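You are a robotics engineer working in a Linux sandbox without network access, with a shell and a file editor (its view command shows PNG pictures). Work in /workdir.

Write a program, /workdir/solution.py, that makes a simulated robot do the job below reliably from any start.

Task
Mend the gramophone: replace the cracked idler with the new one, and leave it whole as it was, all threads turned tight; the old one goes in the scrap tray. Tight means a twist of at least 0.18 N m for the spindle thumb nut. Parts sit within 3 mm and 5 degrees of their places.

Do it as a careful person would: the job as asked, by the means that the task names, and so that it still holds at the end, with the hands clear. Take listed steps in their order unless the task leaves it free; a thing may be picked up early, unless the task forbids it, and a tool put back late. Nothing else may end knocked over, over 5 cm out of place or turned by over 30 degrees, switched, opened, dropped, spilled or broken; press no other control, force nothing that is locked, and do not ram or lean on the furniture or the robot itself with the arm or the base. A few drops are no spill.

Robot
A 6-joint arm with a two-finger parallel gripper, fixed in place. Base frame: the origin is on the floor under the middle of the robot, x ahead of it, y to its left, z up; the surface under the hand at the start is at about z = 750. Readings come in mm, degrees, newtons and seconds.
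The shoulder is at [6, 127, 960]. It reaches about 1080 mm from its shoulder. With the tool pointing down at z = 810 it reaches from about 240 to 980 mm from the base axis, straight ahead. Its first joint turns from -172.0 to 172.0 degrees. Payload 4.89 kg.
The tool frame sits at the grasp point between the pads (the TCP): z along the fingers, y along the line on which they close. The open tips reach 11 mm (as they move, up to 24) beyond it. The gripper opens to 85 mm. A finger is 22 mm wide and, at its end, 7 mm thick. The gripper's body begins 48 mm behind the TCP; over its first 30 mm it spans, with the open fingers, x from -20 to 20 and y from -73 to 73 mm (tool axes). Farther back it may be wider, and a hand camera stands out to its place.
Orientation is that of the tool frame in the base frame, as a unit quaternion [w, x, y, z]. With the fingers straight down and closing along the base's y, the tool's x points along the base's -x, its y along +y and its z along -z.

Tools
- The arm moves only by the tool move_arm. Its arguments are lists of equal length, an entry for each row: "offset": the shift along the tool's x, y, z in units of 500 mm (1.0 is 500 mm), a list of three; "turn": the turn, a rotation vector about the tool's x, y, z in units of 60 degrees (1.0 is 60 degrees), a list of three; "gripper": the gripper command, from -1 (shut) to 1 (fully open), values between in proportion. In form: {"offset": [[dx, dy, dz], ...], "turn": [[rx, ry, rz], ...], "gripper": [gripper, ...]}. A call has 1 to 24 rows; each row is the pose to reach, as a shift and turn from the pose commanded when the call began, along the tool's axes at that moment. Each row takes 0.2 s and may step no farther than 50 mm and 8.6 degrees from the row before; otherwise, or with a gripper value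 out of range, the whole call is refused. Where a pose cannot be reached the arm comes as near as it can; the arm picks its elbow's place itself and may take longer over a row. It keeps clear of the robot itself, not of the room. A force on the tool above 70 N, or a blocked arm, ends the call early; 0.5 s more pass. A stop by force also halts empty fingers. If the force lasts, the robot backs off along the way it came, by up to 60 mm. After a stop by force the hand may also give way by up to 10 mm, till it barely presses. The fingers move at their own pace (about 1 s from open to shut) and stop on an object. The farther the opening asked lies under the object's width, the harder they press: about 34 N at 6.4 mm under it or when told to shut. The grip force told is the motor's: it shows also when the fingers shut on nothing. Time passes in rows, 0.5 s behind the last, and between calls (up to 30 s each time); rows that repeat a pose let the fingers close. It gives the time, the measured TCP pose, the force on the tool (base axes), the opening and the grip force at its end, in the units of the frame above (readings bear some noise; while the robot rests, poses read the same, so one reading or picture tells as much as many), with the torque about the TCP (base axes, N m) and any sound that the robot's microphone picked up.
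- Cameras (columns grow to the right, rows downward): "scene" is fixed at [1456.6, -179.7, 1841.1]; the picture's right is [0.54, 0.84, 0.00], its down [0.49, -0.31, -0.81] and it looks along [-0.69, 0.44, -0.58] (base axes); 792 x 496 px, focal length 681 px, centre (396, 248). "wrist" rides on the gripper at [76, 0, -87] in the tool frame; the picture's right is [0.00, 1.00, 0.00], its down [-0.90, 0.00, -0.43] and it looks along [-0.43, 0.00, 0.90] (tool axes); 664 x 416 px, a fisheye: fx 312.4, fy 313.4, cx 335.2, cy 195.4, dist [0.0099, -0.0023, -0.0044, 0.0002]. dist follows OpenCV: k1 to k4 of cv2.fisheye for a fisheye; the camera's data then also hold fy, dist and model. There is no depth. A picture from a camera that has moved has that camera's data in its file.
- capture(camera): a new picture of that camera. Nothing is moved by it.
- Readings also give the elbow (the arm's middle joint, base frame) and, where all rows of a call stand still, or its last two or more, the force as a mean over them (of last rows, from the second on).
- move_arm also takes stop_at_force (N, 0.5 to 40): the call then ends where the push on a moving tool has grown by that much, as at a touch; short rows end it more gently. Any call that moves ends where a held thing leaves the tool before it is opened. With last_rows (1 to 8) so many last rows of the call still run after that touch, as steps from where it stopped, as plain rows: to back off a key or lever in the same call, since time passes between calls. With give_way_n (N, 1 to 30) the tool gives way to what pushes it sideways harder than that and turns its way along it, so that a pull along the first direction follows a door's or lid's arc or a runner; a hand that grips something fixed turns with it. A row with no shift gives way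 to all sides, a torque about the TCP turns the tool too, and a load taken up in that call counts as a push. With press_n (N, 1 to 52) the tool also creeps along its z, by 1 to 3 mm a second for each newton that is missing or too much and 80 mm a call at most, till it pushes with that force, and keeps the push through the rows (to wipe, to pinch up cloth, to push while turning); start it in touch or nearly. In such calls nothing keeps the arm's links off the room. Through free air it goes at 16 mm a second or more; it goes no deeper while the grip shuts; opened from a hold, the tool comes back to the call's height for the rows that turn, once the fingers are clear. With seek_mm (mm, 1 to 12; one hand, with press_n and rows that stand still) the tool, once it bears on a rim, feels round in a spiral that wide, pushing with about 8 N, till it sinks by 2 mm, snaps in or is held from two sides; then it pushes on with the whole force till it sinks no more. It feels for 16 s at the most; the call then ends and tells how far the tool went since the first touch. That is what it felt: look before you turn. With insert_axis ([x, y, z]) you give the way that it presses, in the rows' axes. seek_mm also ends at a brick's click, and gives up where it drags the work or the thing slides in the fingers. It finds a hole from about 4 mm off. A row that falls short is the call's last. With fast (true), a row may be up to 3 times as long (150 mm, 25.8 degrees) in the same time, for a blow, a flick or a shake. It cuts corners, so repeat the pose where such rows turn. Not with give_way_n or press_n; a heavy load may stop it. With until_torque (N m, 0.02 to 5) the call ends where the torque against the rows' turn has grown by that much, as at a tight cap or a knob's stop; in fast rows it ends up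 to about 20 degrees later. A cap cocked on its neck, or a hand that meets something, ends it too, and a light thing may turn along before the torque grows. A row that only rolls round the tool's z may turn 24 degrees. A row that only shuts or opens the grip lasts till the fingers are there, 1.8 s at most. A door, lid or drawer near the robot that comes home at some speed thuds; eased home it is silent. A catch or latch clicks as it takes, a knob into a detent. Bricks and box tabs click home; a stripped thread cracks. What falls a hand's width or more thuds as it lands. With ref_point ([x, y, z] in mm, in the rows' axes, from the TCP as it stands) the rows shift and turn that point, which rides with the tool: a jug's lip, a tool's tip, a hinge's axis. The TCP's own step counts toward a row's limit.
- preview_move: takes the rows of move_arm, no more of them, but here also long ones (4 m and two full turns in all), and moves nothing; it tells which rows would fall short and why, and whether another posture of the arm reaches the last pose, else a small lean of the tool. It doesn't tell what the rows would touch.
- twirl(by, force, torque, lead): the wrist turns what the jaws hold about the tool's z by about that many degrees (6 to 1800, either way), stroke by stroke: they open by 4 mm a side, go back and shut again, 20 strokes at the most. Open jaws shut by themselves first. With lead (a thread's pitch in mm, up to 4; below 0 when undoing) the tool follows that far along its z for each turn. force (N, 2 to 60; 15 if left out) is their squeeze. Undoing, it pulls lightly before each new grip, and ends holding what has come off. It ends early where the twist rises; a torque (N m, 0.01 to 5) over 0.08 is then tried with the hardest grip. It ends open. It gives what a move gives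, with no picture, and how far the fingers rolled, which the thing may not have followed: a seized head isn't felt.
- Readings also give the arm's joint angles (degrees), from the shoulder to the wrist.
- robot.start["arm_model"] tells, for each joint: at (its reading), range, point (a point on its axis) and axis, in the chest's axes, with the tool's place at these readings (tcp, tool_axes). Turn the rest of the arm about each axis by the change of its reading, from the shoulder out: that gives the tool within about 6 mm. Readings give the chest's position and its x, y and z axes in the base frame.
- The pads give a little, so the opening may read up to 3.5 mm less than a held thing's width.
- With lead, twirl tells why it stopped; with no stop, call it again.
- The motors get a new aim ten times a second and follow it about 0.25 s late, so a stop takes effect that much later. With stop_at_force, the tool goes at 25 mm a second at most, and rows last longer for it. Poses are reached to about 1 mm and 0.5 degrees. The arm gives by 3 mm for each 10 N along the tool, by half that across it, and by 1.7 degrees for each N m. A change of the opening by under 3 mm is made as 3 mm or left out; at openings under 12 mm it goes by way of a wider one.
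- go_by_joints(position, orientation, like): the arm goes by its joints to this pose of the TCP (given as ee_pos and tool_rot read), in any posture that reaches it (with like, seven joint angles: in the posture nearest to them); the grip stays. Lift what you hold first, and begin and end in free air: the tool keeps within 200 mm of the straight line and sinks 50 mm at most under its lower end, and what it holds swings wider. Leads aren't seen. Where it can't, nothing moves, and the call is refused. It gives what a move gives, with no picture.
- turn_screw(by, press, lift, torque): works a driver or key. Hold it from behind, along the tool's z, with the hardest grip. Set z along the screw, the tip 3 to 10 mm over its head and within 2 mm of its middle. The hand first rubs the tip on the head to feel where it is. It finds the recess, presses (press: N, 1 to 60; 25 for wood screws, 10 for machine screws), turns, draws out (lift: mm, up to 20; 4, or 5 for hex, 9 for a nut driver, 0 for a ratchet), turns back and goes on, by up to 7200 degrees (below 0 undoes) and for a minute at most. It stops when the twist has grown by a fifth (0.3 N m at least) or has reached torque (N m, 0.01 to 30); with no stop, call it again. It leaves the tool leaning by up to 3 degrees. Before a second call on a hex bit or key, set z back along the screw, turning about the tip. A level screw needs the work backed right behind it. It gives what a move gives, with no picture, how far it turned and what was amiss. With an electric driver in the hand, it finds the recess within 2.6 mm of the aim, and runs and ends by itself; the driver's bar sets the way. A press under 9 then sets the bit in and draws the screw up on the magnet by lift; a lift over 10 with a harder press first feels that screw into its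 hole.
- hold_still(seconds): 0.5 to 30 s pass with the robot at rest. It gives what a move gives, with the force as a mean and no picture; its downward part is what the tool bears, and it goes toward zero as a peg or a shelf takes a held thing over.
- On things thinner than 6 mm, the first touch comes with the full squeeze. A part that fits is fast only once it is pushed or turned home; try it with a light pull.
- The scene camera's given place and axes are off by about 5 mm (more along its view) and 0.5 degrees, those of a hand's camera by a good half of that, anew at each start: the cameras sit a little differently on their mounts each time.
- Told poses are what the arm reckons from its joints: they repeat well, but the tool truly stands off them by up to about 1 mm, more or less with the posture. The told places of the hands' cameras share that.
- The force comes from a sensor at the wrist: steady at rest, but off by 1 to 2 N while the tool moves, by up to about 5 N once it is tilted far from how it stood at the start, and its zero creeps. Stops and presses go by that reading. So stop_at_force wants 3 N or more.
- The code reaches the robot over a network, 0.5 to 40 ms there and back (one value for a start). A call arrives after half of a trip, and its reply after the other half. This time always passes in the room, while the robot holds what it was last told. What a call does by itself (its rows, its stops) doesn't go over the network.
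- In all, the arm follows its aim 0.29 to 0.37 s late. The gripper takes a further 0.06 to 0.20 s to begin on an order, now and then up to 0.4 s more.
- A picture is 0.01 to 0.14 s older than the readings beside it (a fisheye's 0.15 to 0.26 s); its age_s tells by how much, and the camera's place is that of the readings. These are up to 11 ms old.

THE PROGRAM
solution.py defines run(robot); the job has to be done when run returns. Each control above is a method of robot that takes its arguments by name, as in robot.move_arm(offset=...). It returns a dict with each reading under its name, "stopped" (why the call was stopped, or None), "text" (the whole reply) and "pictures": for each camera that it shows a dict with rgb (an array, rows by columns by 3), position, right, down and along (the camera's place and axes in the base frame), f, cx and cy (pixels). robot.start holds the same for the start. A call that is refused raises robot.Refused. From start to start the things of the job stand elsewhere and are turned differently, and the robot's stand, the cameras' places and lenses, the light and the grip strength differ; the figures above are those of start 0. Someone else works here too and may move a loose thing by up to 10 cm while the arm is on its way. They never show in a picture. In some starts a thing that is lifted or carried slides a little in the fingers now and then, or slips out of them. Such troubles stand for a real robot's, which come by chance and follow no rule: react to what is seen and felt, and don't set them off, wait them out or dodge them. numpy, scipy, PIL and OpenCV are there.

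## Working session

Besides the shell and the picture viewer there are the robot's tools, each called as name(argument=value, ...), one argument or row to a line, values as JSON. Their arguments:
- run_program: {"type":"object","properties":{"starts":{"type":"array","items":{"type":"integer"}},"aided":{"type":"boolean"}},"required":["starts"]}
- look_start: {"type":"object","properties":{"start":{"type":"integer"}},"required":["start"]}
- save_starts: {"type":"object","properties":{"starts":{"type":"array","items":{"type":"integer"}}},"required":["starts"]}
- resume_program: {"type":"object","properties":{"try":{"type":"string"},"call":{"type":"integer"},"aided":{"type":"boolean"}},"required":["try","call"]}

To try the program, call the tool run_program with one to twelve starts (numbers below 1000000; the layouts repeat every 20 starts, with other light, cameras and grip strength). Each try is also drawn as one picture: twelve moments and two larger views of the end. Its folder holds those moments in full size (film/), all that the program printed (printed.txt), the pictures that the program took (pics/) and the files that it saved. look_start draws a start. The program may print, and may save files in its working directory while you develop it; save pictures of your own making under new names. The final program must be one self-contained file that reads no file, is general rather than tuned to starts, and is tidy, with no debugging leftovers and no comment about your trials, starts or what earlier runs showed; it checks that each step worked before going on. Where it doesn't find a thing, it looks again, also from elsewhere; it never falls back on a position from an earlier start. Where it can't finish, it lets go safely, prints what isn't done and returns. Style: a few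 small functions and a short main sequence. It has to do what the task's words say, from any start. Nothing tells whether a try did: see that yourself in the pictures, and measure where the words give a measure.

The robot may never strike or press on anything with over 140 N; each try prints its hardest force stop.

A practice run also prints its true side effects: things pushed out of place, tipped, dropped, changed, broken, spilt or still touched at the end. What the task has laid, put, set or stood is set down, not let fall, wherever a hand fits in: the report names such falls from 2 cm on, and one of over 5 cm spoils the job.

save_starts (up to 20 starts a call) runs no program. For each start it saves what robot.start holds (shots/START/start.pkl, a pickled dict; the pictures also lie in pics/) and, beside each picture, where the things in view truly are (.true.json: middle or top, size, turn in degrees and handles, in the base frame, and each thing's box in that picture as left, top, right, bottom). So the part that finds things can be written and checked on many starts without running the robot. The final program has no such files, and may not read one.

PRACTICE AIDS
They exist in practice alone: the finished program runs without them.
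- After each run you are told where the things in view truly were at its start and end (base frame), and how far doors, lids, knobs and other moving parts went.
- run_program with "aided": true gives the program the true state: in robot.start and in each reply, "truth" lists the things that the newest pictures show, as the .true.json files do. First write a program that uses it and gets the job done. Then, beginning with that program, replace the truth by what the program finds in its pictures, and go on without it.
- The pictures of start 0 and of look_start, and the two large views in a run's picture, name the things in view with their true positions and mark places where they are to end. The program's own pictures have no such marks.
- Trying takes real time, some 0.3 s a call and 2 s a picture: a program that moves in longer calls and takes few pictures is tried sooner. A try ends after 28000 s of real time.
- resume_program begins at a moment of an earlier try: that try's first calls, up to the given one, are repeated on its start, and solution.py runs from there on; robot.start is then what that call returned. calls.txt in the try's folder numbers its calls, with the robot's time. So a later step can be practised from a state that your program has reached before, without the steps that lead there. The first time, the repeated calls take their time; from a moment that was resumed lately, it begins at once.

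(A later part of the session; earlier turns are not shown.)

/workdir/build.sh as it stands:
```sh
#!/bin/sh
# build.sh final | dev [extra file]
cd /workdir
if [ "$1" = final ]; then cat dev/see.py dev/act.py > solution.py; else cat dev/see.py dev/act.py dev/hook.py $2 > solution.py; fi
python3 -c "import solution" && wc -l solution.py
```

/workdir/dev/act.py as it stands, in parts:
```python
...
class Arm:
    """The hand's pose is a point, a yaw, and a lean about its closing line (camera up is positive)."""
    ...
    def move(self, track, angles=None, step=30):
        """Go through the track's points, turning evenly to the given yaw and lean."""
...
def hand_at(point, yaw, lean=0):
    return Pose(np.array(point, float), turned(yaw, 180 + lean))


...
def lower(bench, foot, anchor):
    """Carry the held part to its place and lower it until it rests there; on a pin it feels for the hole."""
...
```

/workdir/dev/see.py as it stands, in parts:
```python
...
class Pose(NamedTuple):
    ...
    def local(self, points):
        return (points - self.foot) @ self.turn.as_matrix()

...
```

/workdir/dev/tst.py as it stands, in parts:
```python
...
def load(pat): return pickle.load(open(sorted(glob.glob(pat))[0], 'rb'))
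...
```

```bash
cd /workdir && cat dev/act.py
```

```text
# ---------------------------------------------------------------- the arm

class Trouble(Exception):
    """A step did not go as it should."""


class Arm:
    """The hand's pose is a point, a yaw, and a lean about its closing line (camera up is positive)."""

    def __init__(self, robot):
        self.robot, self.reading = robot, robot.start
        self.jaws, self.held, self.mount = 85, None, np.zeros(6)

    @property
    def hand(self):
        return Pose(np.array(self.reading["ee_pos"], float), Rotation.from_quat(np.roll(self.reading["tool_rot"], -1)))

    @property
    def angles(self):
        joints, axes = self.reading["joint angles"], self.hand.turn.as_matrix()
        yaw = wrapped(np.degrees(np.arctan2(-axes[0, 1], axes[1, 1])), joints[0] - joints[-1])
        return np.array([yaw, np.degrees(np.arctan2(axes[2, 0], -axes[2, 2]))])

    def send(self, poses, **options):
        hand = self.hand
        self.reading = self.robot.move_arm(
            offset=[(hand.local(pose.foot) / 500).tolist() for pose in poses],
            turn=[((hand.turn.inv() * pose.turn).as_rotvec(degrees=True) / 60).tolist() for pose in poses],
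            gripper=[self.jaws / 42.5 - 1] * len(poses), **options)
        if self.held and ("left the tool" in (self.reading["stopped"] or "") or self.reading["opening"] < 8):
            part, self.held = self.held, None
            raise Trouble(f"the {part.name} slipped out of the fingers")

    def move(self, track, angles=None, step=30):
        """Go through the track's points, turning evenly to the given yaw and lean."""
        track = np.vstack([self.hand.foot, track])
        first, last = self.angles, self.angles if angles is None else np.array(angles, float)
        run = np.r_[0, np.cumsum(np.linalg.norm(np.diff(track, axis=0), axis=1) + 1e-6)]
        count = int(max(run[-1] / step, np.linalg.norm(last - first) / 7)) + 1
        shares = np.r_[np.arange(1, count + 1) / count, 1, 1]
        poses = [hand_at([np.interp(share * run[-1], run, column) for column in track.T], *first + share * (last - first))
                 for share in shares]
        for start in range(0, len(poses), 24):
            rows = poses[start:start + 24]
            self.send(rows)
            if self.reading["stopped"] or np.linalg.norm(self.hand.foot - rows[-1].foot) > 8:
                raise Trouble(f"the arm fell short of {rows[-1].foot.round()}: {self.reading['stopped']}")

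    def feel(self, goal, step=2, force=5):
        """Go slowly to the goal; True if a touch came first."""
        hand = self.hand
        count = min(int(np.linalg.norm(goal - hand.foot) / step) + 1, 24)
        self.send([Pose(point, hand.turn) for point in np.linspace(hand.foot, goal, count + 1)[1:]], stop_at_force=force)
        return bool(self.reading["stopped"])

    def set_jaws(self, opening):
        self.jaws = opening
        self.send([self.hand])

    def look(self):
        self.reading = self.robot.hold_still(seconds=0.5)
        picture = self.robot.capture(camera="wrist")["pictures"]["wrist"]
        return View(picture, self.mount, self.hand, self.reading["opening"])


def hand_at(point, yaw, lean=0):
    return Pose(np.array(point, float), turned(yaw, 180 + lean))


def wrapped(angle, middle):
    return (angle - middle + 180) % 360 - 180 + middle


# ---------------------------------------------------------------- the bench

BOARD = 761             # top of the repair board
REACH = 915             # how far from the base axis the hand can work
# The gramophone in its own frame: origin where the spindle leaves the deck, x toward the tone arm.
DECK_HEIGHT, DECK_MIDDLE = 56, np.array([29.3, 0, 0])
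SEAT, NUT_SEAT, THREAD_START, PITCH = 5, 48, 55, 1.25
BODY = (-105, 165, -105, 105, 0)
FITTINGS = ((-4, 4, -4, 4, 60), (-36, 1, -49, -40, 24), (95, 152, -90, 82, 30))   # spindle, drive, tone arm
BOARD_OUTLINE = np.array([[-295, -115], [475, 155]])


class Bench:
    """Where the things were last seen, and how to get about among them."""

    def __init__(self, arm, deck, spindle):
        self.arm, self.known, self.spindle = arm, {DECK: deck}, deck.local(spindle) * [1, 1, 0]

    @property
    def frame(self):
        return Pose(self.known[DECK].at(self.spindle), self.known[DECK].turn)

    @property
    def yaws(self):
        """The yaws that the wrist can work at, those square to the gramophone first."""
        yaws = wrapped(self.frame.turn.as_euler("zyx", degrees=True)[0] + np.array([0, 90, 180, 270, 45, 135, 225, 315]), 70)
        return yaws[abs(yaws - 70) < 122]

    def relief(self, points, margin, without, slope, boxes=(BODY, *FITTINGS)):
        """The height of what lies under the points, each thing wider by the margin and with sloping sides."""
        x, y, _ = self.frame.local(points).T
        humps = [(self.frame.foot[2] + top, np.hypot(x - np.clip(x, x0, x1), y - np.clip(y, y0, y1)))
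                 for x0, x1, y0, y1, top in boxes]
        for shape, pose in self.known.items():
            for radius, bottom, top, _ in shape.solids if shape not in (without, DECK) else ():
                ends = pose.at(np.outer([bottom, top], UP))
                humps.append((ends[:, 2].max() + radius * np.sin(np.radians(pose.tilt)),
                              np.hypot(*(points - ends.mean(0))[:, :2].T) - radius * shape.aspect))
        return np.max([top - slope * np.maximum(gap - margin, 0) for top, gap in humps], 0).clip(BOARD)

    def room(self, hand, shape):
        """How far the open hand would stand clear of everything but this part."""
        half = shape.width / 2 + 10
        corners = [(11, half + 7, FINGERTIP), (14, half + 15, -10), (20, half + 35, -45), (40, 60, -90)]
        points = [(x * i, y * j, z) for x, y, z in corners for i in (-1, 1) for j in (-1, 1)]
        points = hand.at(points + [(100, 25, -75), (100, -25, -75)])
        return (points[:, 2] - self.relief(points, 4, shape, slope=6)).min()

    def free_spot(self, shape, wish, gap):
        """The place on the board nearest the wish at which the part has a gap all round."""
        spots = grid(np.array([*wish, -DECK_HEIGHT]), 700, 5)
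        rim = shape.radius + min(gap, 5 if shape is PLATTER else 20)
        spots = spots[((spots[:, :2] >= BOARD_OUTLINE[0] + rim) & (spots[:, :2] <= BOARD_OUTLINE[1] - rim)).all(1)]
        points = self.frame.at(spots)
        free = (self.relief(points, shape.radius + gap, shape, slope=99) <= BOARD) & (np.hypot(*points[:, :2].T) < REACH)
        if not free.any():
            raise Trouble(f"there is no room for the {shape.name}")
        return points[free][np.hypot(*(spots[free, :2] - wish).T).argmin()]

    def travel(self, goal, yaw):
        """Bring the TCP to the goal, or as low over it as is safe."""
        arm = self.arm
        below, margin = (arm.held.grip, max(arm.held.radius, 25)) if arm.held else (FINGERTIP, arm.jaws / 2 + 10)
        track = np.linspace(arm.hand.foot, goal, 40)
        track[:, 2] = np.maximum(track[:, 2], self.relief(track, margin + 10, arm.held, slope=1.5) + 12 + below)
        if track[0, 2] > arm.hand.foot[2] + 3:
            arm.move(track[:1], step=8)
        arm.move(track, (yaw, 0), step=20 if arm.held else 35)

    def resting_places(self, shape, middle, span, turn):
        """Where the middle of the thing would be if it lay round about here, turned so."""
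        points = grid(middle, span, shape.step)
        upright = abs(turn.apply(UP)[2])
        points[:, 2] = self.relief(points, 0, shape, slope=99, boxes=(BODY,)) if shape is not DECK else self.frame.foot[2]
        return points + (upright * shape.height / 2 + np.sqrt(max(1 - upright ** 2, 0)) * shape.radius) * UP

    def turns(self, shape):
        if shape.aspect > 1:
            return [turned(yaw) * self.known[DECK].turn for yaw in range(-90, 90, 5)]
        return [turned(yaw, tilt) for tilt in shape.tilts for yaw in range(0, 360, 30 if tilt % 180 else 360)]

    def guesses(self, view, shape, middle, span):
        """Places in one picture that look like the thing, the likeliest first."""
        found = []
        for turn in self.turns(shape):
            found.append(search([view], shape, self.resting_places(shape, middle, span, turn), turn, 0.8 * shape.step))
            if found[-1][0] > 0.7 and shape.aspect == 1:
                break
        chosen = []
        for mark, pose in sorted(found, key=lambda entry: -entry[0]):
            if mark > 0.4 and all(np.linalg.norm(pose.foot - other.foot) > 1.5 * shape.radius for other in chosen):
                chosen.append(pose)
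        return chosen[:3]

    def best_yaw(self, shape, foot):
        return max(self.yaws, key=lambda yaw: min(self.room(hand_at(foot + shape.grip * UP, yaw), shape), 0))

    def track(self, view, shape):
        """Follow small shifts of the gramophone or the tray; False if it isn't about where it was."""
        pose = fit([view], shape, self.known[shape], (1, 1, 0, 0, 0, 0.5))
        if match([view], shape, pose, width=3)[0] < 0.25:
            return False
        self.known[shape] = pose
        return True

    def inspect(self, shape, guess):
        """Measure the thing from two sides close by; None if it isn't there."""
        middle = guess.at(shape.height / 2 * UP)
        yaw, views = self.best_yaw(shape, guess.foot), []
        over = middle + (shape.grip - shape.height / 2 + (50 if shape.grip else 170)) * UP
        for side in (yaw + 90 if yaw < 70 else yaw - 90, yaw):
            self.travel(within_reach(over), side)
            views.append(self.arm.look())
        if np.hypot(*self.frame.local(middle)[:2]) < 70:
            self.track(views[-1], DECK)
        return measure(views, shape, middle, self.turns(shape))

    def find(self, shape):
        """Look for the thing where it was, then from all along the board."""
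        last = self.known[shape].foot
        along = sorted(self.frame.at([[x, 0, 170] for x in (-220, -70, 100, 270)]), key=lambda spot: np.linalg.norm(spot - last))
        lookouts = [(last + 170 * UP, self.yaws[0], 130)] + [(spot, yaw, 220) for yaw in self.yaws[:3] for spot in along]
        self.known.pop(shape if shape is not DECK else None, None)
        for spot, yaw, span in lookouts:
            self.travel(within_reach(spot), yaw)
            for guess in self.guesses(self.arm.look(), shape, spot, span):
                pose = self.inspect(shape, guess)
                if pose:
                    self.known[shape] = pose
                    return pose
        raise Trouble(f"the {shape.name} can't be found")


def within_reach(point):
    share = min(1, REACH / np.hypot(*point[:2]))
    return point * [share, share, 1]


# ---------------------------------------------------------------- finding the gramophone

def spot_platter(view, middle, span, step):
    places = grid(np.array([*middle[:2], BOARD + DECK_HEIGHT + SEAT + PLATTER.height / 2]), span, step)
    places = places[view.shows(places, view.project(places)) & (np.hypot(*places[:, :2].T) < REACH)]
    return search([view], PLATTER, places, turned(0), 0.8 * step)


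def survey(arm):
    """Find the gramophone, and learn how the wrist camera sits by viewing the platter from all sides."""
    high = max(arm.hand.foot[2], 1100)
    _, platter = spot_platter(View(arm.robot.start["pictures"]["scene"]), np.zeros(2), REACH, 6)
    for spot in [platter.foot, *sorted(600 * circle(12), key=lambda spot: np.linalg.norm(spot[:2] - arm.hand.foot[:2]))[:5]]:
        arm.move([[*arm.hand.foot[:2], high], [*spot[:2], high]], (0, 0))
        mark, platter = spot_platter(arm.look(), spot, 400, 5)
        if mark > 0.6:
            break
    else:
        raise Trouble("the gramophone can't be found")
    views = []
    for rise, yaw in ((240, 0), (160, 0), (95, 0), (95, 90), (95, 180)):
        arm.move([platter.foot + rise * UP], (yaw, 0))
        views.append(arm.look())
        platter = fit(views, PLATTER, platter, (10, 10, 0, 0, 0, 0), reaches=(12, 6))
    platter = fit(views, PLATTER, platter, (10, 10, 0, 0, 0, 0), (4, 4, 10, 0.3, 0.3, 0.3), (16, 8, 4, 2, 2))
    arm.mount, spindle = views[0].mount, platter.foot - SEAT * UP
    decks = [Pose(spindle + turned(yaw).apply(DECK_MIDDLE), turned(yaw)) for yaw in range(0, 360, 2)]
    deck = fit(views, DECK, max(decks, key=lambda deck: match(views[:2], DECK, deck, width=3)[0]), (3, 3, 0, 0, 0, 2))
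    if min(match(views, PLATTER, platter)[0], match(views[:2], DECK, deck, width=3)[0]) < 0.5:
        raise Trouble("the gramophone can't be made out")
    bench = Bench(arm, deck, spindle)
    bench.known.update({PLATTER: platter, NUT: Pose(spindle + NUT_SEAT * UP)})
    return bench


# ---------------------------------------------------------------- handling

def reach_for(bench, shape, foot):
    """Bring the open fingers down round the upright part."""
    arm, point = bench.arm, foot + shape.grip * UP
    arm.move([point + 22 * UP], (bench.best_yaw(shape, foot), 0), step=15)
    if arm.feel(point, step=3):
        if arm.hand.foot[2] > point[2] + 4:
            raise Trouble(f"the fingers can't get down round the {shape.name}")
        arm.move([arm.hand.foot + 1.5 * UP])


def grip(arm, shape, width):
    arm.set_jaws(0)
    if not -5 < arm.reading["opening"] - width < 4:
        raise Trouble(f"the fingers have no hold on the {shape.name}")
    arm.held = shape


def twirl_nut(bench, foot, way, torques):
    """Turn the nut up (-1) or down (1) its thread until the wrist tells why it stopped."""
    arm, height = bench.arm, bench.frame.local(foot)[2]
    for torque in torques:
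        point = bench.frame.at((np.clip(height, NUT_SEAT + 0.5, THREAD_START) + NUT.grip) * UP)
        arm.move([point], (bench.yaws[0], 0), step=5)
        arm.reading = arm.robot.twirl(by=1800 * way, lead=PITCH * way, force=15, torque=torque)
        arm.jaws = arm.reading["opening"]
        height -= arm.reading["fingers rolled"] / 360 * PITCH
        if arm.reading["stopped"]:
            break
    return arm.reading["stopped"] or ""


def ease_off(bench):
    """Free a nut at the top of its thread: a little back, then half a turn in one go, then a light pull."""
    arm = bench.arm
    point = arm.hand.foot
    arm.move([point], (10, 0))
    arm.set_jaws(0)
    arm.move([point], (-20, 0))
    arm.move([point + PITCH / 2 * UP], (170, 0))
    return not arm.feel(point + 9 * UP, step=1, force=8)


def pick(bench, shape, pose):
    arm, (x, y, height) = bench.arm, bench.frame.local(pose.foot)
    reach_for(bench, shape, pose.foot)
    if shape is NUT and np.hypot(x, y) < 3:
        at_top = height > THREAD_START - 1.5
        if not (ease_off(bench) if at_top else "come off" in twirl_nut(bench, pose.foot, -1, [0.6] + [0.15] * 4)):
            raise Trouble("the nut is still on its thread")
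    grip(arm, shape, shape.width)


def lower(bench, foot, anchor):
    """Carry the held part to its place and lower it until it rests there; on a pin it feels for the hole."""
    arm, shape = bench.arm, bench.arm.held
    bench.travel(foot + shape.grip * UP, bench.best_yaw(shape, foot))
    if anchor:
        place = bench.known[anchor].local(foot)
        if not bench.track(arm.look(), anchor):
            raise Trouble(f"the {anchor.name} isn't where it was")
        foot = bench.known[anchor].at(place)
        arm.move([[*foot[:2], arm.hand.foot[2]]])
    point = foot + shape.grip * UP
    touched = arm.feel(point - 14 * UP)
    if anchor is DECK and arm.hand.foot[2] > point[2] + 2.5:
        arm.send([arm.hand] * 4, press_n=8, seek_mm=4)
    if not touched or arm.hand.foot[2] > point[2] + 11:
        raise Trouble(f"the {shape.name} doesn't go down in its place")


def let_go(bench):
    arm, shape = bench.arm, bench.arm.held
    arm.held, bench.known[shape] = None, Pose(arm.hand.foot - shape.grip * UP)
    arm.set_jaws(shape.width + 20)
    arm.move([arm.hand.foot + 30 * UP], step=10)


def bring(bench, shape, place, anchor=None, within=3):
    """Get the part to the place (in the anchor's frame) and see it there, taking it up again after any mishap."""
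    arm = bench.arm
    for _ in range(8):
        arm.set_jaws(shape.width + 20)
        pose = bench.find(shape)
        foot = bench.known[anchor].at(place) if anchor else bench.free_spot(shape, place, 14 if shape is PLATTER else 40)
        if np.hypot(*(pose.foot - foot)[:2]) < within and abs(pose.foot[2] - foot[2]) < 8 and pose.tilt < 10:
            return pose
        try:
            if pose.tilt > 10:
                raise RuntimeError("tilted")
            pick(bench, shape, pose)
            lower(bench, foot, anchor)
            let_go(bench)
        except Trouble as trouble:
            print(f"Trying again: {trouble}.")
            if arm.held:
                lower(bench, bench.free_spot(shape, (-200, 20), 14), None)
                let_go(bench)
                if anchor:
                    bench.find(anchor)
            else:
                bench.known[shape] = Pose(arm.hand.foot - shape.grip * UP)
    raise Trouble(f"the {shape.name} can't be got to its place")


def tighten(bench):
    arm = bench.arm
    pose = bring(bench, NUT, bench.spindle + THREAD_START * UP, DECK)
    reach_for(bench, NUT, pose.foot)
    stop = twirl_nut(bench, pose.foot, 1, [0.24] * 5)
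    arm.set_jaws(NUT.width + 20)
    arm.move([arm.hand.foot + 30 * UP], step=10)
    pose = bench.find(NUT)
    if "torque asked" not in stop or abs(bench.frame.local(pose.foot)[2] - NUT_SEAT) > 3:
        raise Trouble("the nut isn't tight")


def run(robot):
    arm = Arm(robot)
    bench = survey(arm)
    frame = bench.frame
    bench.known[TRAY] = Pose(frame.at([268, -60, -DECK_HEIGHT]))
    bench.known[NEW] = Pose(frame.at([219, 70, -DECK_HEIGHT]))
    bring(bench, NUT, (-165, -80), within=25)
    bring(bench, PLATTER, (-205, 60), within=10)
    bench.known[OLD] = Pose(frame.at([-33, -44, SEAT]))
    arm.set_jaws(OLD.width + 20)
    pin = bench.known[DECK].local(bench.find(OLD).foot) * [1, 1, 0] + SEAT * UP
    bench.find(TRAY)
    bring(bench, OLD, 4 * UP, TRAY, within=20)
    bring(bench, NEW, pin, DECK)
    bring(bench, PLATTER, bench.spindle + SEAT * UP, DECK)
    tighten(bench)
    arm.move([arm.hand.foot + 60 * UP])
```

```bash
cd /workdir && cat dev/hook.py dev/x1.py dev/tst.py summ.py; ls; ls runs | tail -50
```

```text
# ---- development hook
import pickle as _pk, time as _time, traceback as _tb
_TN = {'thumb nut': 'spindle thumb nut', 'platter': 'gramophone platter'}
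_D = {'n': 0, 'truth': None, 'bench': None}
def _true(shape, truth=None):
    for t in truth or _D['truth'] or []:
        if t['name'] == _TN.get(shape.name, shape.name): return t
def _r(x, n=1): return np.round(x, n).tolist()
def _log(*a):
    open('log.txt', 'a').write(' '.join(str(x) for x in a) + '\n')
def _look(self):
    self.reading = self.robot.hold_still(seconds=0.5)
    r = self.robot.capture(camera='wrist'); p = dict(r['pictures']['wrist']); _D['truth'] = r.get('truth'); _D['n'] += 1
    p.update(ee_pos=self.reading['ee_pos'], tool_rot=self.reading['tool_rot'], truth=r.get('truth'), opening=self.reading['opening'], mount=self.mount, t=self.reading['t'])
    _pk.dump(p, open(f"{_D['n']:03d}.pkl", 'wb'))
    return View(r['pictures']['wrist'], self.mount, self.hand, self.reading['opening'])
Arm.look = _look
def _err(shape, pose):
    t = _true(shape)
    if not t: return ''
    c = np.array(t['centre'], float); m = pose.at(shape.height / 2 * UP)
    if shape is DECK: c[2] = m[2]
    return f"err {_r(m - c)} true tilt {t['tilt']}"
_measure = measure
def measure(views, shape, middle, turns):
    pose = _measure(views, shape, middle, turns)
    _log('  measure', _D['n'], shape.name, *([_r(pose.foot), 'tilt', _r(pose.tilt), 'm', _r(match(views, shape, pose, width=shape.step / 2.5)[0], 2), _err(shape, pose)] if pose else ['NONE', _r(middle), _true(shape)]))
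    return pose
_fit = fit
def fit(views, shape, pose, slack, *a, **k):
    out = _fit(views, shape, pose, slack, *a, **k)
    if len(views) == 1 and not k: _log('  fit1', _D['n'], shape.name, 'moved', _r(out.foot - pose.foot), _r((out.turn * pose.turn.inv()).as_rotvec(degrees=True)), 'm', _r(match(views, shape, out, width=3 if shape.aspect > 1 else 1.5)[0], 2), _err(shape, out))
    return out
_send = Arm.send
def _send2(self, poses, **o):
    try: _send(self, poses, **o)
    finally:
        r = self.reading; _D['calls'] = _D.get('calls', 0) + 1
        if o or r['stopped']: _log('  send', r['t'], o, 'goal', _r(poses[-1].foot), 'at', r['ee_pos'], 'op', r['opening'], 'F', r['contact_force'], (r['stopped'] or '')[:45 if 'stop_at' in str(o) else 150], *([self.held.name, 'inhand', _r(self.hand.local(np.array(t['centre'])) - [0, 0, self.held.grip - self.held.height / 2]), t['tilt']] if self.held and (t := _true(self.held, r.get('truth') or [0][:0] or None)) else []))
Arm.send = _send2
def _wrap(name):
    f = globals()[name]
    def g(*a, **k):
        _log(name, [x.name if isinstance(x, Shape) else _r(x) if isinstance(x, np.ndarray) else x for x in a[1:] if not isinstance(x, Pose)])
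        try: out = f(*a, **k)
        except Trouble as e:
            _log('TROUBLE in', name, e); raise
        if name == 'twirl_nut': r = a[0].arm.reading; _log('  twirl', r['t'], r['ee_pos'], r['fingers rolled'], r['torque'], out)
        if name == 'survey': _D['bench'] = out; _log('  mount', _r(out.arm.mount, 2), 'spindle', _r(out.frame.foot), _r(out.spindle), _err(PLATTER, out.known[PLATTER]), _r(out.yaws))
        return out
    globals()[name] = g
for _n in ('survey', 'bring', 'twirl_nut', 'right', 'lower'):
    if _n in globals(): _wrap(_n)

def run(robot):
    arm = Arm(robot); arm.jaws = arm.reading['opening']
    def say(tag):
        r = arm.reading; t = _true(NUT, r.get('truth'))
        print(tag, r['ee_pos'], _r(arm.angles), 'op', r['opening'], 'F', r['contact_force'], 'T', r['torque'], (r['stopped'] or '')[:40], r.get('fingers rolled'), t and (t['centre'], t['yaw'], t['tilt']))
    c = np.array([354.4, 535.3, 898])
    arm.move([c], (15, 0)); arm.set_jaws(0); say('shut')
    for y in (19, 23, 27, 31):
        arm.send([hand_at(arm.hand.foot, y)] * 3); say(y)
    arm.set_jaws(40); arm.move([c], (60, 0))
    arm.reading = robot.twirl(by=45, lead=1.25, force=15, torque=0.1); arm.jaws = arm.reading['opening']; say('in')
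    arm.move([c], (5, 0))
    arm.reading = robot.twirl(by=-1800, lead=-1.25, force=15, torque=0.6); say('out')
import sys, glob, pickle, time
exec(open('/workdir/dev/see.py').read())
np.set_printoptions(precision=1, suppress=True, linewidth=170)
TN={'thumb nut':'spindle thumb nut','platter':'gramophone platter'}
def load(pat): return pickle.load(open(sorted(glob.glob(pat))[0], 'rb'))
def tru(p, shape):
    for t in p['truth']:
        if t['name'] == TN.get(shape.name, shape.name): return t
def tfoot(p, shape):
    t=tru(p,shape)
    if shape is DECK: return np.array([*t['centre'][:2],817.])
    return np.array(t['centre'])-[0,0,21 if shape is PLATTER else shape.height/2]
def mk(p, mount=np.zeros(6)):
    w,*v=p['tool_rot']
    return View(p, mount, Pose(np.array(p['ee_pos'],float), Rotation.from_quat([*v,w])), p['opening'])
def draw(view, shape, pose, half=None, sc=None, size=320):
    pts,n,st=edges(shape,pose,view.eye); uv=view.project(pose.at(pts)); sh=view.shows(pose.at(pts),uv)
    c=(uv.max(0)+uv.min(0))/2; half=(uv.max(0)-uv.min(0)).max()*.65; sc=size/2/half
    A=np.array([[sc,0,size/2-sc*c[0]],[0,sc,size/2-sc*c[1]]])
    im=cv2.warpAffine(view.camera['rgb'],A,(size,size),flags=cv2.INTER_CUBIC)
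    for q,s in zip(uv,sh): cv2.circle(im,tuple(np.round((q-c)*sc+size/2).astype(int)),1,(0,255,0) if s else (255,0,255),-1)
    return im
def sheet(ims,cols,out='/workdir/v/m.png'):
    ims=list(ims); ims+=[0*ims[0]]*(-len(ims)%cols)
    cv2.imwrite(out,np.vstack([np.hstack(ims[i:i+cols]) for i in range(0,len(ims),cols)])[...,::-1])
import sys,re,glob,numpy as np
for d in sorted(sum((glob.glob(a) for a in sys.argv[1:]),[])):
    L=open(d+'/log.txt').read().splitlines(); ev=[]; ms=[]
    for l in L:
        if 'TROUBLE' in l or 'NONE' in l: ev.append(l.strip()[:170])
        m=re.search(r'measure \d+ (.*?) \[.* m ([\d.]+)(?: err (\[.*?\]))?',l)
        if m:
            ms.append(float(m[2]))
            if m[3] and np.abs(eval(m[3])).max()>2.4 or float(m[2])<.72: ev.append(l.strip()[:150])
        if 'press_n' in l: ev.append('seek '+re.sub(r'.*goal (\[.*?\]) at (\[.*?\]).*row \d+: (.{30}).*?(\w+ inhand.*)?$',r'\1 \2 \3',l)[:110])
        m=re.search(r'(\w+) inhand (\[.*?\]) (\d+)',l)
        if m and 'press_n' not in l and (np.abs(eval(m[2])).max()>2.4 or int(m[3])>2): ev.append('slid '+m[0])
    print(d,'minmatch',min(ms,default=0)); [print('    ',e) for e in ev]
build.sh
dev
dump.py
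mont.py
pics
runs
shots
solution.py
start0
summ.py
t1.py
t10.py
t11.py
t2.py
t3.py
t4.py
t5.py
t6.py
t7.py
t8.py
t9.py
topng.py
v
002_start0
003_start0
004_start0
005_start0
006_start0
007_start0
008_start1
008_start2
008_start3
008_start4
008_start5
008_start6
009_start1
010_start0
012_start7
013_start7
014_start7
015_start7
016_start7
017_start7
017_start8
018_start1
018_start10
018_start11
018_start12
018_start13
018_start14
018_start15
018_start16
018_start17
018_start18
018_start19
018_start9
```

```bash
cd /workdir && ls runs/018_start19 | head -30; cat runs/018_start19/log.txt; cat runs/018_start19/printed.txt | tail -30; tail -8 runs/018_start19/calls.txt | cut -c1-400
```

```text
001.pkl
002.pkl
003.pkl
004.pkl
005.pkl
006.pkl
007.pkl
008.pkl
009.pkl
calls.txt
film
film.png
log.txt
pics
printed.txt
solution.py
survey []
  mount [0.52, 1.35, -1.54, -0.11, 0.0, -0.01] spindle [191.2, 422.7, 817.0] [-29.6, -0.1, 0.0] err [0.2, -0.3, 0.5] true tilt 0 [1.3, 91.3, 181.3, 46.3, 136.3, -43.7]
bring ['thumb nut', (-165, -80)]
  fit1 9 gramophone moved [-0.3, 0.0, 0.0] [0.0, 0.0, 0.0] m 0.55 err [-0.4, -0.5, 0.0] true tilt 0
  measure 9 thumb nut [191.2, 422.9, 865.6] tilt 0.0 m 0.96 err [0.2, -0.1, 0.6] true tilt 0
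  send 49.0 {'stop_at_force': 5} goal [191.2, 422.9, 891.6] at [191.1, 423.2, 891.3] op 46.4 F [0.1, 0.1, 0.6] 
twirl_nut [[191.2, 422.9, 865.6], -1, [0.6, 0.15, 0.15, 0.15, 0.15]]
  twirl 254.0 [190.8, 422.7, 904.6] -750.0 [-0.03, -0.01, 0.0] it has come off its thread and is still held
lower [[27.9, 338.8, 761.0], None]
  send 268.1 {'stop_at_force': 5} goal [27.9, 338.8, 773.0] at [27.7, 339.2, 788.1] op 25.9 F [-0.3, -0.1, 1.1] stopped in row 18: the force on the tool chan thumb nut inhand [-0.3, -0.1, 1.1] 0
TROUBLE in bring the arm fell short of [ 28. 339. 932.]: None
Traceback (most recent call last):
  File "solution.py", line 636, in run
    bring(bench, NUT, (-165, -80), within=25)
    ~~~~~^^^^^^^^^^^^^^^^^^^^^^^^^^^^^^^^^^^^
  File "solution.py", line 693, in g
    try: out = f(*a, **k)
               ~^^^^^^^^^
  File "solution.py", line 596, in bring
    pose = bench.find(shape)
  File "solution.py", line 463, in find
    self.travel(within_reach(spot), yaw)
    ~~~~~~~~~~~^^^^^^^^^^^^^^^^^^^^^^^^^
  File "solution.py", line 406, in travel
    arm.move(track, (yaw, 0), step=20 if arm.held else 35)
    ~~~~~~~~^^^^^^^^^^^^^^^^^^^^^^^^^^^^^^^^^^^^^^^^^^^^^^
  File "solution.py", line 312, in move
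    raise Trouble(f"the arm fell short of {rows[-1].foot.round()}: {self.reading['stopped']}")
<run_path>.Trouble: the arm fell short of [ 28. 339. 932.]: None
42 261.7 s move_arm
43 264.0 s move_arm
44 268.1 s move_arm
45 269.4 s move_arm
46 271.2 s move_arm
47 272.1 s move_arm
48 273.5 s move_arm
49 275.0 s move_arm
```

View /workdir/start0/pics/000_scene.png

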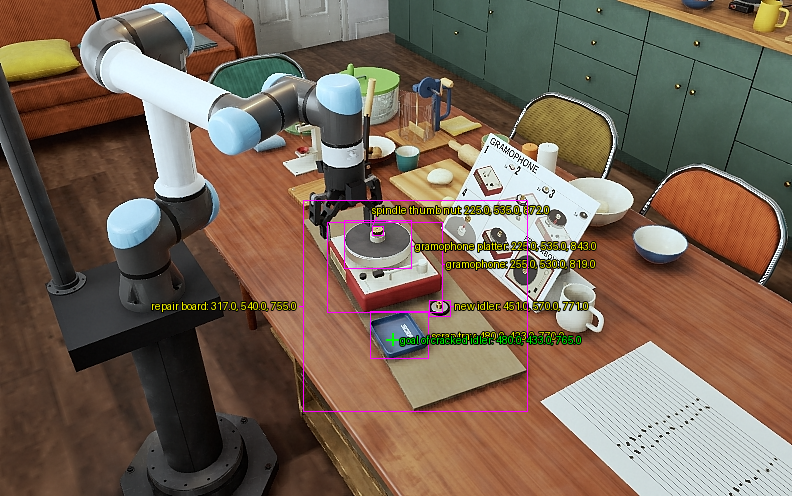

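```bash
cd /workdir && cat > dev/x2.py <<'EOF'

def run(robot):
    arm = Arm(robot); arm.jaws = arm.reading['opening']
    print(arm.reading['ee_pos'], arm.reading['joint angles'], arm.reading['text'][:600])
    hand = arm.hand
    def pv(p, yaw, lean=0):
        pose = hand_at(p, yaw, lean)
        r = robot.preview_move(offset=[(hand.local(pose.foot) / 500).tolist()], turn=[((hand.turn.inv() * pose.turn).as_rotvec(degrees=True) / 60).tolist()], gripper=[0])
        return r
    r = pv([28, 339, 932], 2); print(r.keys()); print(r['text'])
    for R in (300, 330, 360, 390, 420):
        for az in (60, 85, 100, 115):
            out = []
            for z in (787, 840, 932, 1000):
                for yaw in (-40, 0, 90, 180):
                    t = pv([R*np.cos(np.radians(az)), R*np.sin(np.radians(az)), z], yaw)['text']
                    out.append('.' if 'short' not in t else 'X')
                out.append(' ')
            print(R, az, ''.join(out))
EOF
./build.sh dev dev/x2.py
```

```text
720 solution.py
```

resume_program(
  try="018_start19",
  call=47,
  aided=true,
)

```text
start 19: the program ran to its end; ended at 280 s after 321 calls; force stops 0; side effects: none; picture: runs/019_start19/film.png
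truly, at the start (base frame, mm): gramophone middle [221.0, 424.0, 819.0], turned 2.0 degrees; new idler middle [406.0, 499.0, 771.0], turned 2.0 degrees; gramophone platter middle [191.0, 423.0, 843.0], turned 2.0 degrees; spindle thumb nut middle [191.0, 423.0, 872.0], turned 2.0 degrees; scrap top [460.0, 371.0, 765.0], turned 2.0 degrees; scrap tray middle [460.0, 371.0, 770.0], turned 2.0 degrees
truly, at the end (base frame, mm): gramophone middle [221.0, 424.0, 819.0], turned 2.0 degrees; new idler middle [407.0, 499.0, 771.0], turned 2.0 degrees; gramophone platter middle [191.0, 423.0, 843.0], turned 2.0 degrees; spindle thumb nut middle [28.0, 339.0, 768.0], turned -134.0 degrees; scrap top [460.0, 371.0, 765.0], turned 2.0 degrees; repair board middle [280.0, 446.0, 755.0], turned 2.0 degrees; nutcracker middle [-200.0, 635.0, 784.0], turned 0.0 degrees; scrap tray middle [460.0, 371.0, 770.0], turned 2.0 degrees
[27.3, 338.9, 818.4] [72.5, -0.9, 0.0, 146.9, 146.2, 90.2, 71.0] t: 272.1
ee_pos: [27.3, 338.9, 818.4]
tool_rot: [0.003, -0.013, 1.0, 0.001]
contact_force: [-0.5, 0.2, 0.2]
mean force: [-0.37, 0.27, -0.17]
torque: [-0.06, -0.1, -0.03]
opening: 46.1
grasp_force: 0.1
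joint angles: [72.5, -0.9, 0.0, 146.9, 146.2, 90.2, 71.0]
elbow: [51.1, -3.9, 1384.8]
joints allow a turn about the tool's z of: [100.0, -240.0]
chest position: [-0.1, -0.1, 959.8]
chest axes: [[1.0, 0.0, 0.0], [0.0, 1.0, 0.0], [0.0, 0.0, 1.0]]
dict_keys(['stopped', 'text', 'would fall short', 'truth', 'pictures'])
would fall short: row 1 (row 1: the arm would meet the robot's body; short by 25.0 mm and 0.0 degrees; no clear posture reaches the last pose from here; it does with the tool turned by [-15.0, -1.0, 0.0] degrees about the base axes)
300 60 .... .... XXXX XXXX 
300 85 .... .... XXXX XXXX 
300 100 .... .... XXXX XXXX 
300 115 .... XXXX XXXX XXXX 
330 60 .... .... XXXX XXXX 
330 85 .... .... XXXX XXXX 
330 100 .... .... XXXX XXXX 
330 115 .... .... XXXX XXXX 
360 60 .... .... XXXX XXXX 
360 85 .... .... .... XXXX 
360 100 .... .... XXXX XXXX 
360 115 .... .... XXXX XXXX 
390 60 .... .... .... XXXX 
390 85 .... .... .... .... 
390 100 .... .... .... XXXX 
390 115 .... .... XXXX XXXX 
420 60 .... .... .... .... 
420 85 .... .... .... .... 
420 100 .... .... .... .... 
420 115 .... .... .... XXXX
```

```bash
cd /workdir && cat > dev/x2.py <<'EOF'

def run(robot):
    arm = Arm(robot); arm.jaws = arm.reading['opening']
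    arm.move([[100, 480, 900]])
    hand = arm.hand
    def ok(p, yaw, lean=0):
        pose = hand_at(p, yaw, lean)
        r = robot.preview_move(offset=[(hand.local(pose.foot) / 500).tolist()], turn=[((hand.turn.inv() * pose.turn).as_rotvec(degrees=True) / 60).tolist()], gripper=[0])
        ok.last = r['would fall short']
        return 'short' not in r['text'] or 'none' in r['text'][:30].lower()
    print(ok([100, 480, 910], 0), ok.last)
    for az in (30, 60, 75, 90, 105, 120, 135):
        out = []
        for z in (787, 850, 900, 950, 1000, 1060, 1110):
            lo, hi = 200, 600
            for _ in range(6):
                R = (lo + hi) / 2
                if ok([R*np.cos(np.radians(az)), R*np.sin(np.radians(az)), z], 45): hi = R
                else: lo = R
            out.append(int(hi))
        print(az, out)
EOF
./build.sh dev dev/x2.py; python3 - <<'EOF'
import json,glob,numpy as np
for s in range(20):
    t=json.load(open(sorted(glob.glob(f'/workdir/shots/{s}/**/*scene*.true.json',recursive=True))[0]))
    t=t if isinstance(t,list) else t.get('things',t)
    d={x['name']:x for x in t}
    p=np.array(d['gramophone platter']['centre']); y=d['gramophone']['yaw']
    c,sn=np.cos(np.radians(y)),np.sin(np.radians(y)); R=np.array([[c,sn],[-sn,c]])
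    f=lambda n:(R@(np.array(d[n]['centre'])-p)[:2]).round() if n in d else None
    print(s,p[:2],round(np.hypot(*p[:2])),y,'new',f('new idler'),'tray',f('scrap tray'),'board',f('repair board'))
EOF
```

```text
722 solution.py
0 [225. 535.] 580 -9.0 new [218.  70.] tray [268. -61.] board [90. 19.]
1 [ 81. 603.] 608 -7.0 new [218.  69.] tray [268. -61.] board None
2 [394. 596.] 714 4.0 new [218.  69.] tray None board None
3 [121. 482.] 497 -4.0 new [218.  71.] tray None board [90. 20.]
4 [347. 560.] 659 -2.0 new [218.  69.] tray None board None
5 [248. 541.] 595 -6.0 new [218.  71.] tray [269. -58.] board None
6 [245. 644.] 689 -11.0 new [217.  71.] tray None board None
7 [355. 535.] 642 5.0 new [217.  71.] tray None board None
8 [241. 479.] 536 8.0 new [218.  70.] tray None board [90. 20.]
9 [176. 432.] 466 -15.0 new [218.  69.] tray None board None
10 [212. 457.] 504 9.0 new [218.  71.] tray [269. -59.] board [90. 20.]
11 [142. 611.] 627 -12.0 new [219.  68.] tray [267. -63.] board None
12 [349. 632.] 722 2.0 new [218.  70.] tray None board None
13 [307. 475.] 566 0.0 new [219.  69.] tray [268. -62.] board [90. 20.]
14 [226. 509.] 557 9.0 new [218.  71.] tray [268. -59.] board None
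15 [283. 569.] 635 7.0 new [218.  70.] tray None board [90. 20.]
16 [189. 670.] 696 0.0 new [218.  70.] tray None board None
17 [153. 516.] 538 4.0 new [218.  69.] tray [267. -61.] board None
18 [258. 657.] 706 -3.0 new [218.  72.] tray None board None
19 [191. 423.] 464 2.0 new [218.  68.] tray [267. -61.] board None
```

resume_program(
  try="018_start19",
  call=47,
  aided=true,
)

```text
start 19: the program crashed; ended at 274 s after 2 calls; force stops 0; side effects: none; picture: runs/020_start19/film.png
truly, at the start (base frame, mm): gramophone middle [221.0, 424.0, 819.0], turned 2.0 degrees; new idler middle [406.0, 499.0, 771.0], turned 2.0 degrees; gramophone platter middle [191.0, 423.0, 843.0], turned 2.0 degrees; spindle thumb nut middle [191.0, 423.0, 872.0], turned 2.0 degrees; scrap top [460.0, 371.0, 765.0], turned 2.0 degrees; scrap tray middle [460.0, 371.0, 770.0], turned 2.0 degrees
truly, at the end (base frame, mm): gramophone middle [221.0, 424.0, 819.0], turned 2.0 degrees; new idler middle [407.0, 499.0, 771.0], turned 2.0 degrees; gramophone platter middle [191.0, 423.0, 843.0], turned 2.0 degrees; spindle thumb nut middle [28.0, 339.0, 768.0], turned -134.0 degrees; scrap top [460.0, 371.0, 765.0], turned 2.0 degrees; repair board middle [280.0, 446.0, 755.0], turned 2.0 degrees; nutcracker middle [-200.0, 635.0, 784.0], turned 0.0 degrees; masa ball middle [101.0, 851.0, 783.0]; scrap tray middle [460.0, 371.0, 770.0], turned 2.0 degrees; nutcracker lever middle [-200.0, 758.0, 946.0], turned to -95.0 degrees (shut -95.0, open 0.0)
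truly, parts that move: nutcracker lever turns from -95 (shut) to 0 (open) degrees: -95 at the start, -95 to -95 on the way, -95 at the end
Traceback (most recent call last):
  File "solution.py", line 712, in run
    print(ok([100, 480, 910], 0), ok.last)
          ~~^^^^^^^^^^^^^^^^^^^^
  File "solution.py", line 710, in ok
    ok.last = r['would fall short']
              ~^^^^^^^^^^^^^^^^^^^^
KeyError: 'would fall short'
```

```bash
cd /workdir && sed -i "s/ok.last = r\['would fall short'\]/ok.last = r['text']/; s/return 'short' not in r\['text'\] or .*/return 'would fall short' not in r/" dev/x2.py && ./build.sh dev dev/x2.py
```

```text
722 solution.py
```

resume_program(
  try="018_start19",
  call=47,
  aided=true,
)

```text
start 19: the program ran to its end; ended at 281 s after 296 calls; force stops 0; side effects: none; picture: runs/021_start19/film.png
truly, at the start (base frame, mm): gramophone middle [221.0, 424.0, 819.0], turned 2.0 degrees; new idler middle [406.0, 499.0, 771.0], turned 2.0 degrees; gramophone platter middle [191.0, 423.0, 843.0], turned 2.0 degrees; spindle thumb nut middle [191.0, 423.0, 872.0], turned 2.0 degrees; scrap top [460.0, 371.0, 765.0], turned 2.0 degrees; scrap tray middle [460.0, 371.0, 770.0], turned 2.0 degrees
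truly, at the end (base frame, mm): gramophone middle [221.0, 424.0, 819.0], turned 2.0 degrees; new idler middle [407.0, 499.0, 771.0], turned 2.0 degrees; gramophone platter middle [191.0, 423.0, 843.0], turned 2.0 degrees; spindle thumb nut middle [28.0, 339.0, 768.0], turned -134.0 degrees; scrap top [460.0, 371.0, 765.0], turned 2.0 degrees; repair board middle [280.0, 446.0, 755.0], turned 2.0 degrees; nutcracker middle [-200.0, 635.0, 784.0], turned 0.0 degrees; masa ball middle [101.0, 851.0, 783.0]; scrap tray middle [460.0, 371.0, 770.0], turned 2.0 degrees; nutcracker lever middle [-200.0, 758.0, 946.0], turned to -95.0 degrees (shut -95.0, open 0.0)
truly, parts that move: nutcracker lever turns from -95 (shut) to 0 (open) degrees: -95 at the start, -95 to -95 on the way, -95 at the end
True every row is in reach
30 [318, 275, 306, 337, 356, 381, 400]
60 [293, 306, 350, 381, 400, 412, 418]
75 [275, 300, 343, 368, 393, 406, 412]
90 [262, 300, 337, 368, 393, 412, 418]
105 [250, 306, 356, 387, 412, 431, 437]
120 [237, 331, 381, 412, 437, 456, 468]
135 [262, 368, 450, 506, 537, 600, 575]
```

```bash
cd /workdir && python3 - <<'EOF'
s=open('dev/x2.py').read()
s=s.replace("(30, 60, 75, 90, 105, 120, 135)","(20, 45, 70, 100)").replace("lo, hi = 200, 600","lo, hi = 800, 1056").replace("z], 45): hi = R\n                else: lo = R","z], 45): lo = R\n                else: hi = R").replace("out.append(int(hi))","out.append(int(lo))")
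open('dev/x2.py','w').write(s)
EOF
./build.sh dev dev/x2.py; grep -n -i "slip\|left the\|slid" runs/008_start*/printed.txt runs/008_start*/log.txt 2>/dev/null | cut -c1-260 | head -12; grep -n "def \|step=\|force" runs/008_start1/solution.py | head -50
```

```text
722 solution.py
runs/008_start1/printed.txt:62: 421.7 [426.8, 629.7, 900.0] 83 op 0.0 F [0.2, 0.4, -0.3] stopped in row 6: the held thing left the tool; th  [ 43.3   2.7 131.7] 180
runs/008_start1/printed.txt:63:LOST spindle thumb nut stopped in row 6: the held thing left the tool; the commanded pose is now the measured one [426.8 629.7 900. ]
runs/008_start4/printed.txt:20: 257.4 [346.7, 559.7, 941.1] -2 op 22.3 F [-0.3, -1.1, -0.3] stopped in row 4: the held thing left the tool; th  [ 0.3 -0.1 98.1] 0
runs/008_start4/printed.txt:21:LOST gramophone platter stopped in row 4: the held thing left the tool; the commanded pose is now the measured one [346.7 559.7 941.1]
4:def down(yaw):
8:    def __init__(s, robot):
11:    def p(s): return np.array(s.r['ee_pos'], float)
13:    def R(s):
16:    def yaw(s):
19:    def call(s, offs, turns, **kw):
22:    def log(s, tag=''):
27:            print(tag, r['t'], r['ee_pos'], round(s.yaw), 'op', r['opening'], 'F', r['contact_force'], (r['stopped'] or '')[:50], extra or '', *([np.round(s.R.inv().apply(np.array(t['centre']) - s.p), 1), t['tilt']] if t else []))
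28:    def goto(s, p, yaw=None, step=40):
39:    def exact(s, p, yaw=None):
43:    def dz(s, dz, step=10, **kw):
46:    def grip(s, o):
48:    def pic(s, name, cam='wrist'):
56:STD = {'stopped', 'text', 't', 'ee_pos', 'tool_rot', 'contact_force', 'torque', 'opening', 'grasp_force', 'joint angles', 'elbow', "joints allow a turn about the tool's z of", 'chest position', 'chest axes', 'truth', 'pictures', 'arm_model'}
57:def truth(r, name):
64:def pick(a, name, guess, yaw, tag):
78:def carry(a, name, xy, yaw, z):
81:    a.goto(P(a.p, z), step=20); a.goto(P(xy, z), yaw, step=25)
84:def put(a, name, xy, yaw, foot, top, tag):
91:    a.dz(z - 8 - a.p[2], 2, stop_at_force=5)
97:def release(a, name, tag):
100:def transfer(a, name, guess, yaw0, xy, yaw1, foot, top, tag, first=None):
114:def run(robot):
123:    a.grip(0); a.dz(-20, 2, stop_at_force=4); a.log('touch'); a.dz(10)
124:    def undo():
128:            a.r = robot.twirl(by=-1800, lead=-1.25, force=15, torque=0.6); a.watch = NUT; a.log('twirl')
141:        a.r = robot.twirl(by=1800, lead=1.25, force=15, torque=0.22); a.log('twirl'); a.g = 40 / 42.5 - 1
```

resume_program(
  try="018_start19",
  call=47,
)

```text
start 19: the program ran to its end; ended at 278 s after 170 calls; force stops 0; side effects: none; picture: runs/022_start19/film.png
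truly, at the start (base frame, mm): gramophone middle [221.0, 424.0, 819.0], turned 2.0 degrees; new idler middle [406.0, 499.0, 771.0], turned 2.0 degrees; gramophone platter middle [191.0, 423.0, 843.0], turned 2.0 degrees; spindle thumb nut middle [191.0, 423.0, 872.0], turned 2.0 degrees; scrap top [460.0, 371.0, 765.0], turned 2.0 degrees; scrap tray middle [460.0, 371.0, 770.0], turned 2.0 degrees
truly, at the end (base frame, mm): gramophone middle [221.0, 424.0, 819.0], turned 2.0 degrees; new idler middle [407.0, 499.0, 771.0], turned 2.0 degrees; gramophone platter middle [191.0, 423.0, 843.0], turned 2.0 degrees; spindle thumb nut middle [28.0, 339.0, 768.0], turned -134.0 degrees; scrap top [460.0, 371.0, 765.0], turned 2.0 degrees; repair board middle [280.0, 446.0, 755.0], turned 2.0 degrees; nutcracker middle [-200.0, 635.0, 784.0], turned 0.0 degrees; masa ball middle [101.0, 851.0, 783.0]; scrap tray middle [460.0, 371.0, 770.0], turned 2.0 degrees; nutcracker lever middle [-200.0, 758.0, 946.0], turned to -95.0 degrees (shut -95.0, open 0.0)
truly, parts that move: nutcracker lever turns from -95 (shut) to 0 (open) degrees: -95 at the start, -95 to -95 on the way, -95 at the end
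True every row is in reach
20 [984, 976, 964, 952, 936, 912, 888]
45 [968, 960, 952, 936, 920, 896, 872]
70 [944, 936, 928, 916, 896, 872, 848]
100 [912, 904, 896, 884, 868, 844, 816]
```

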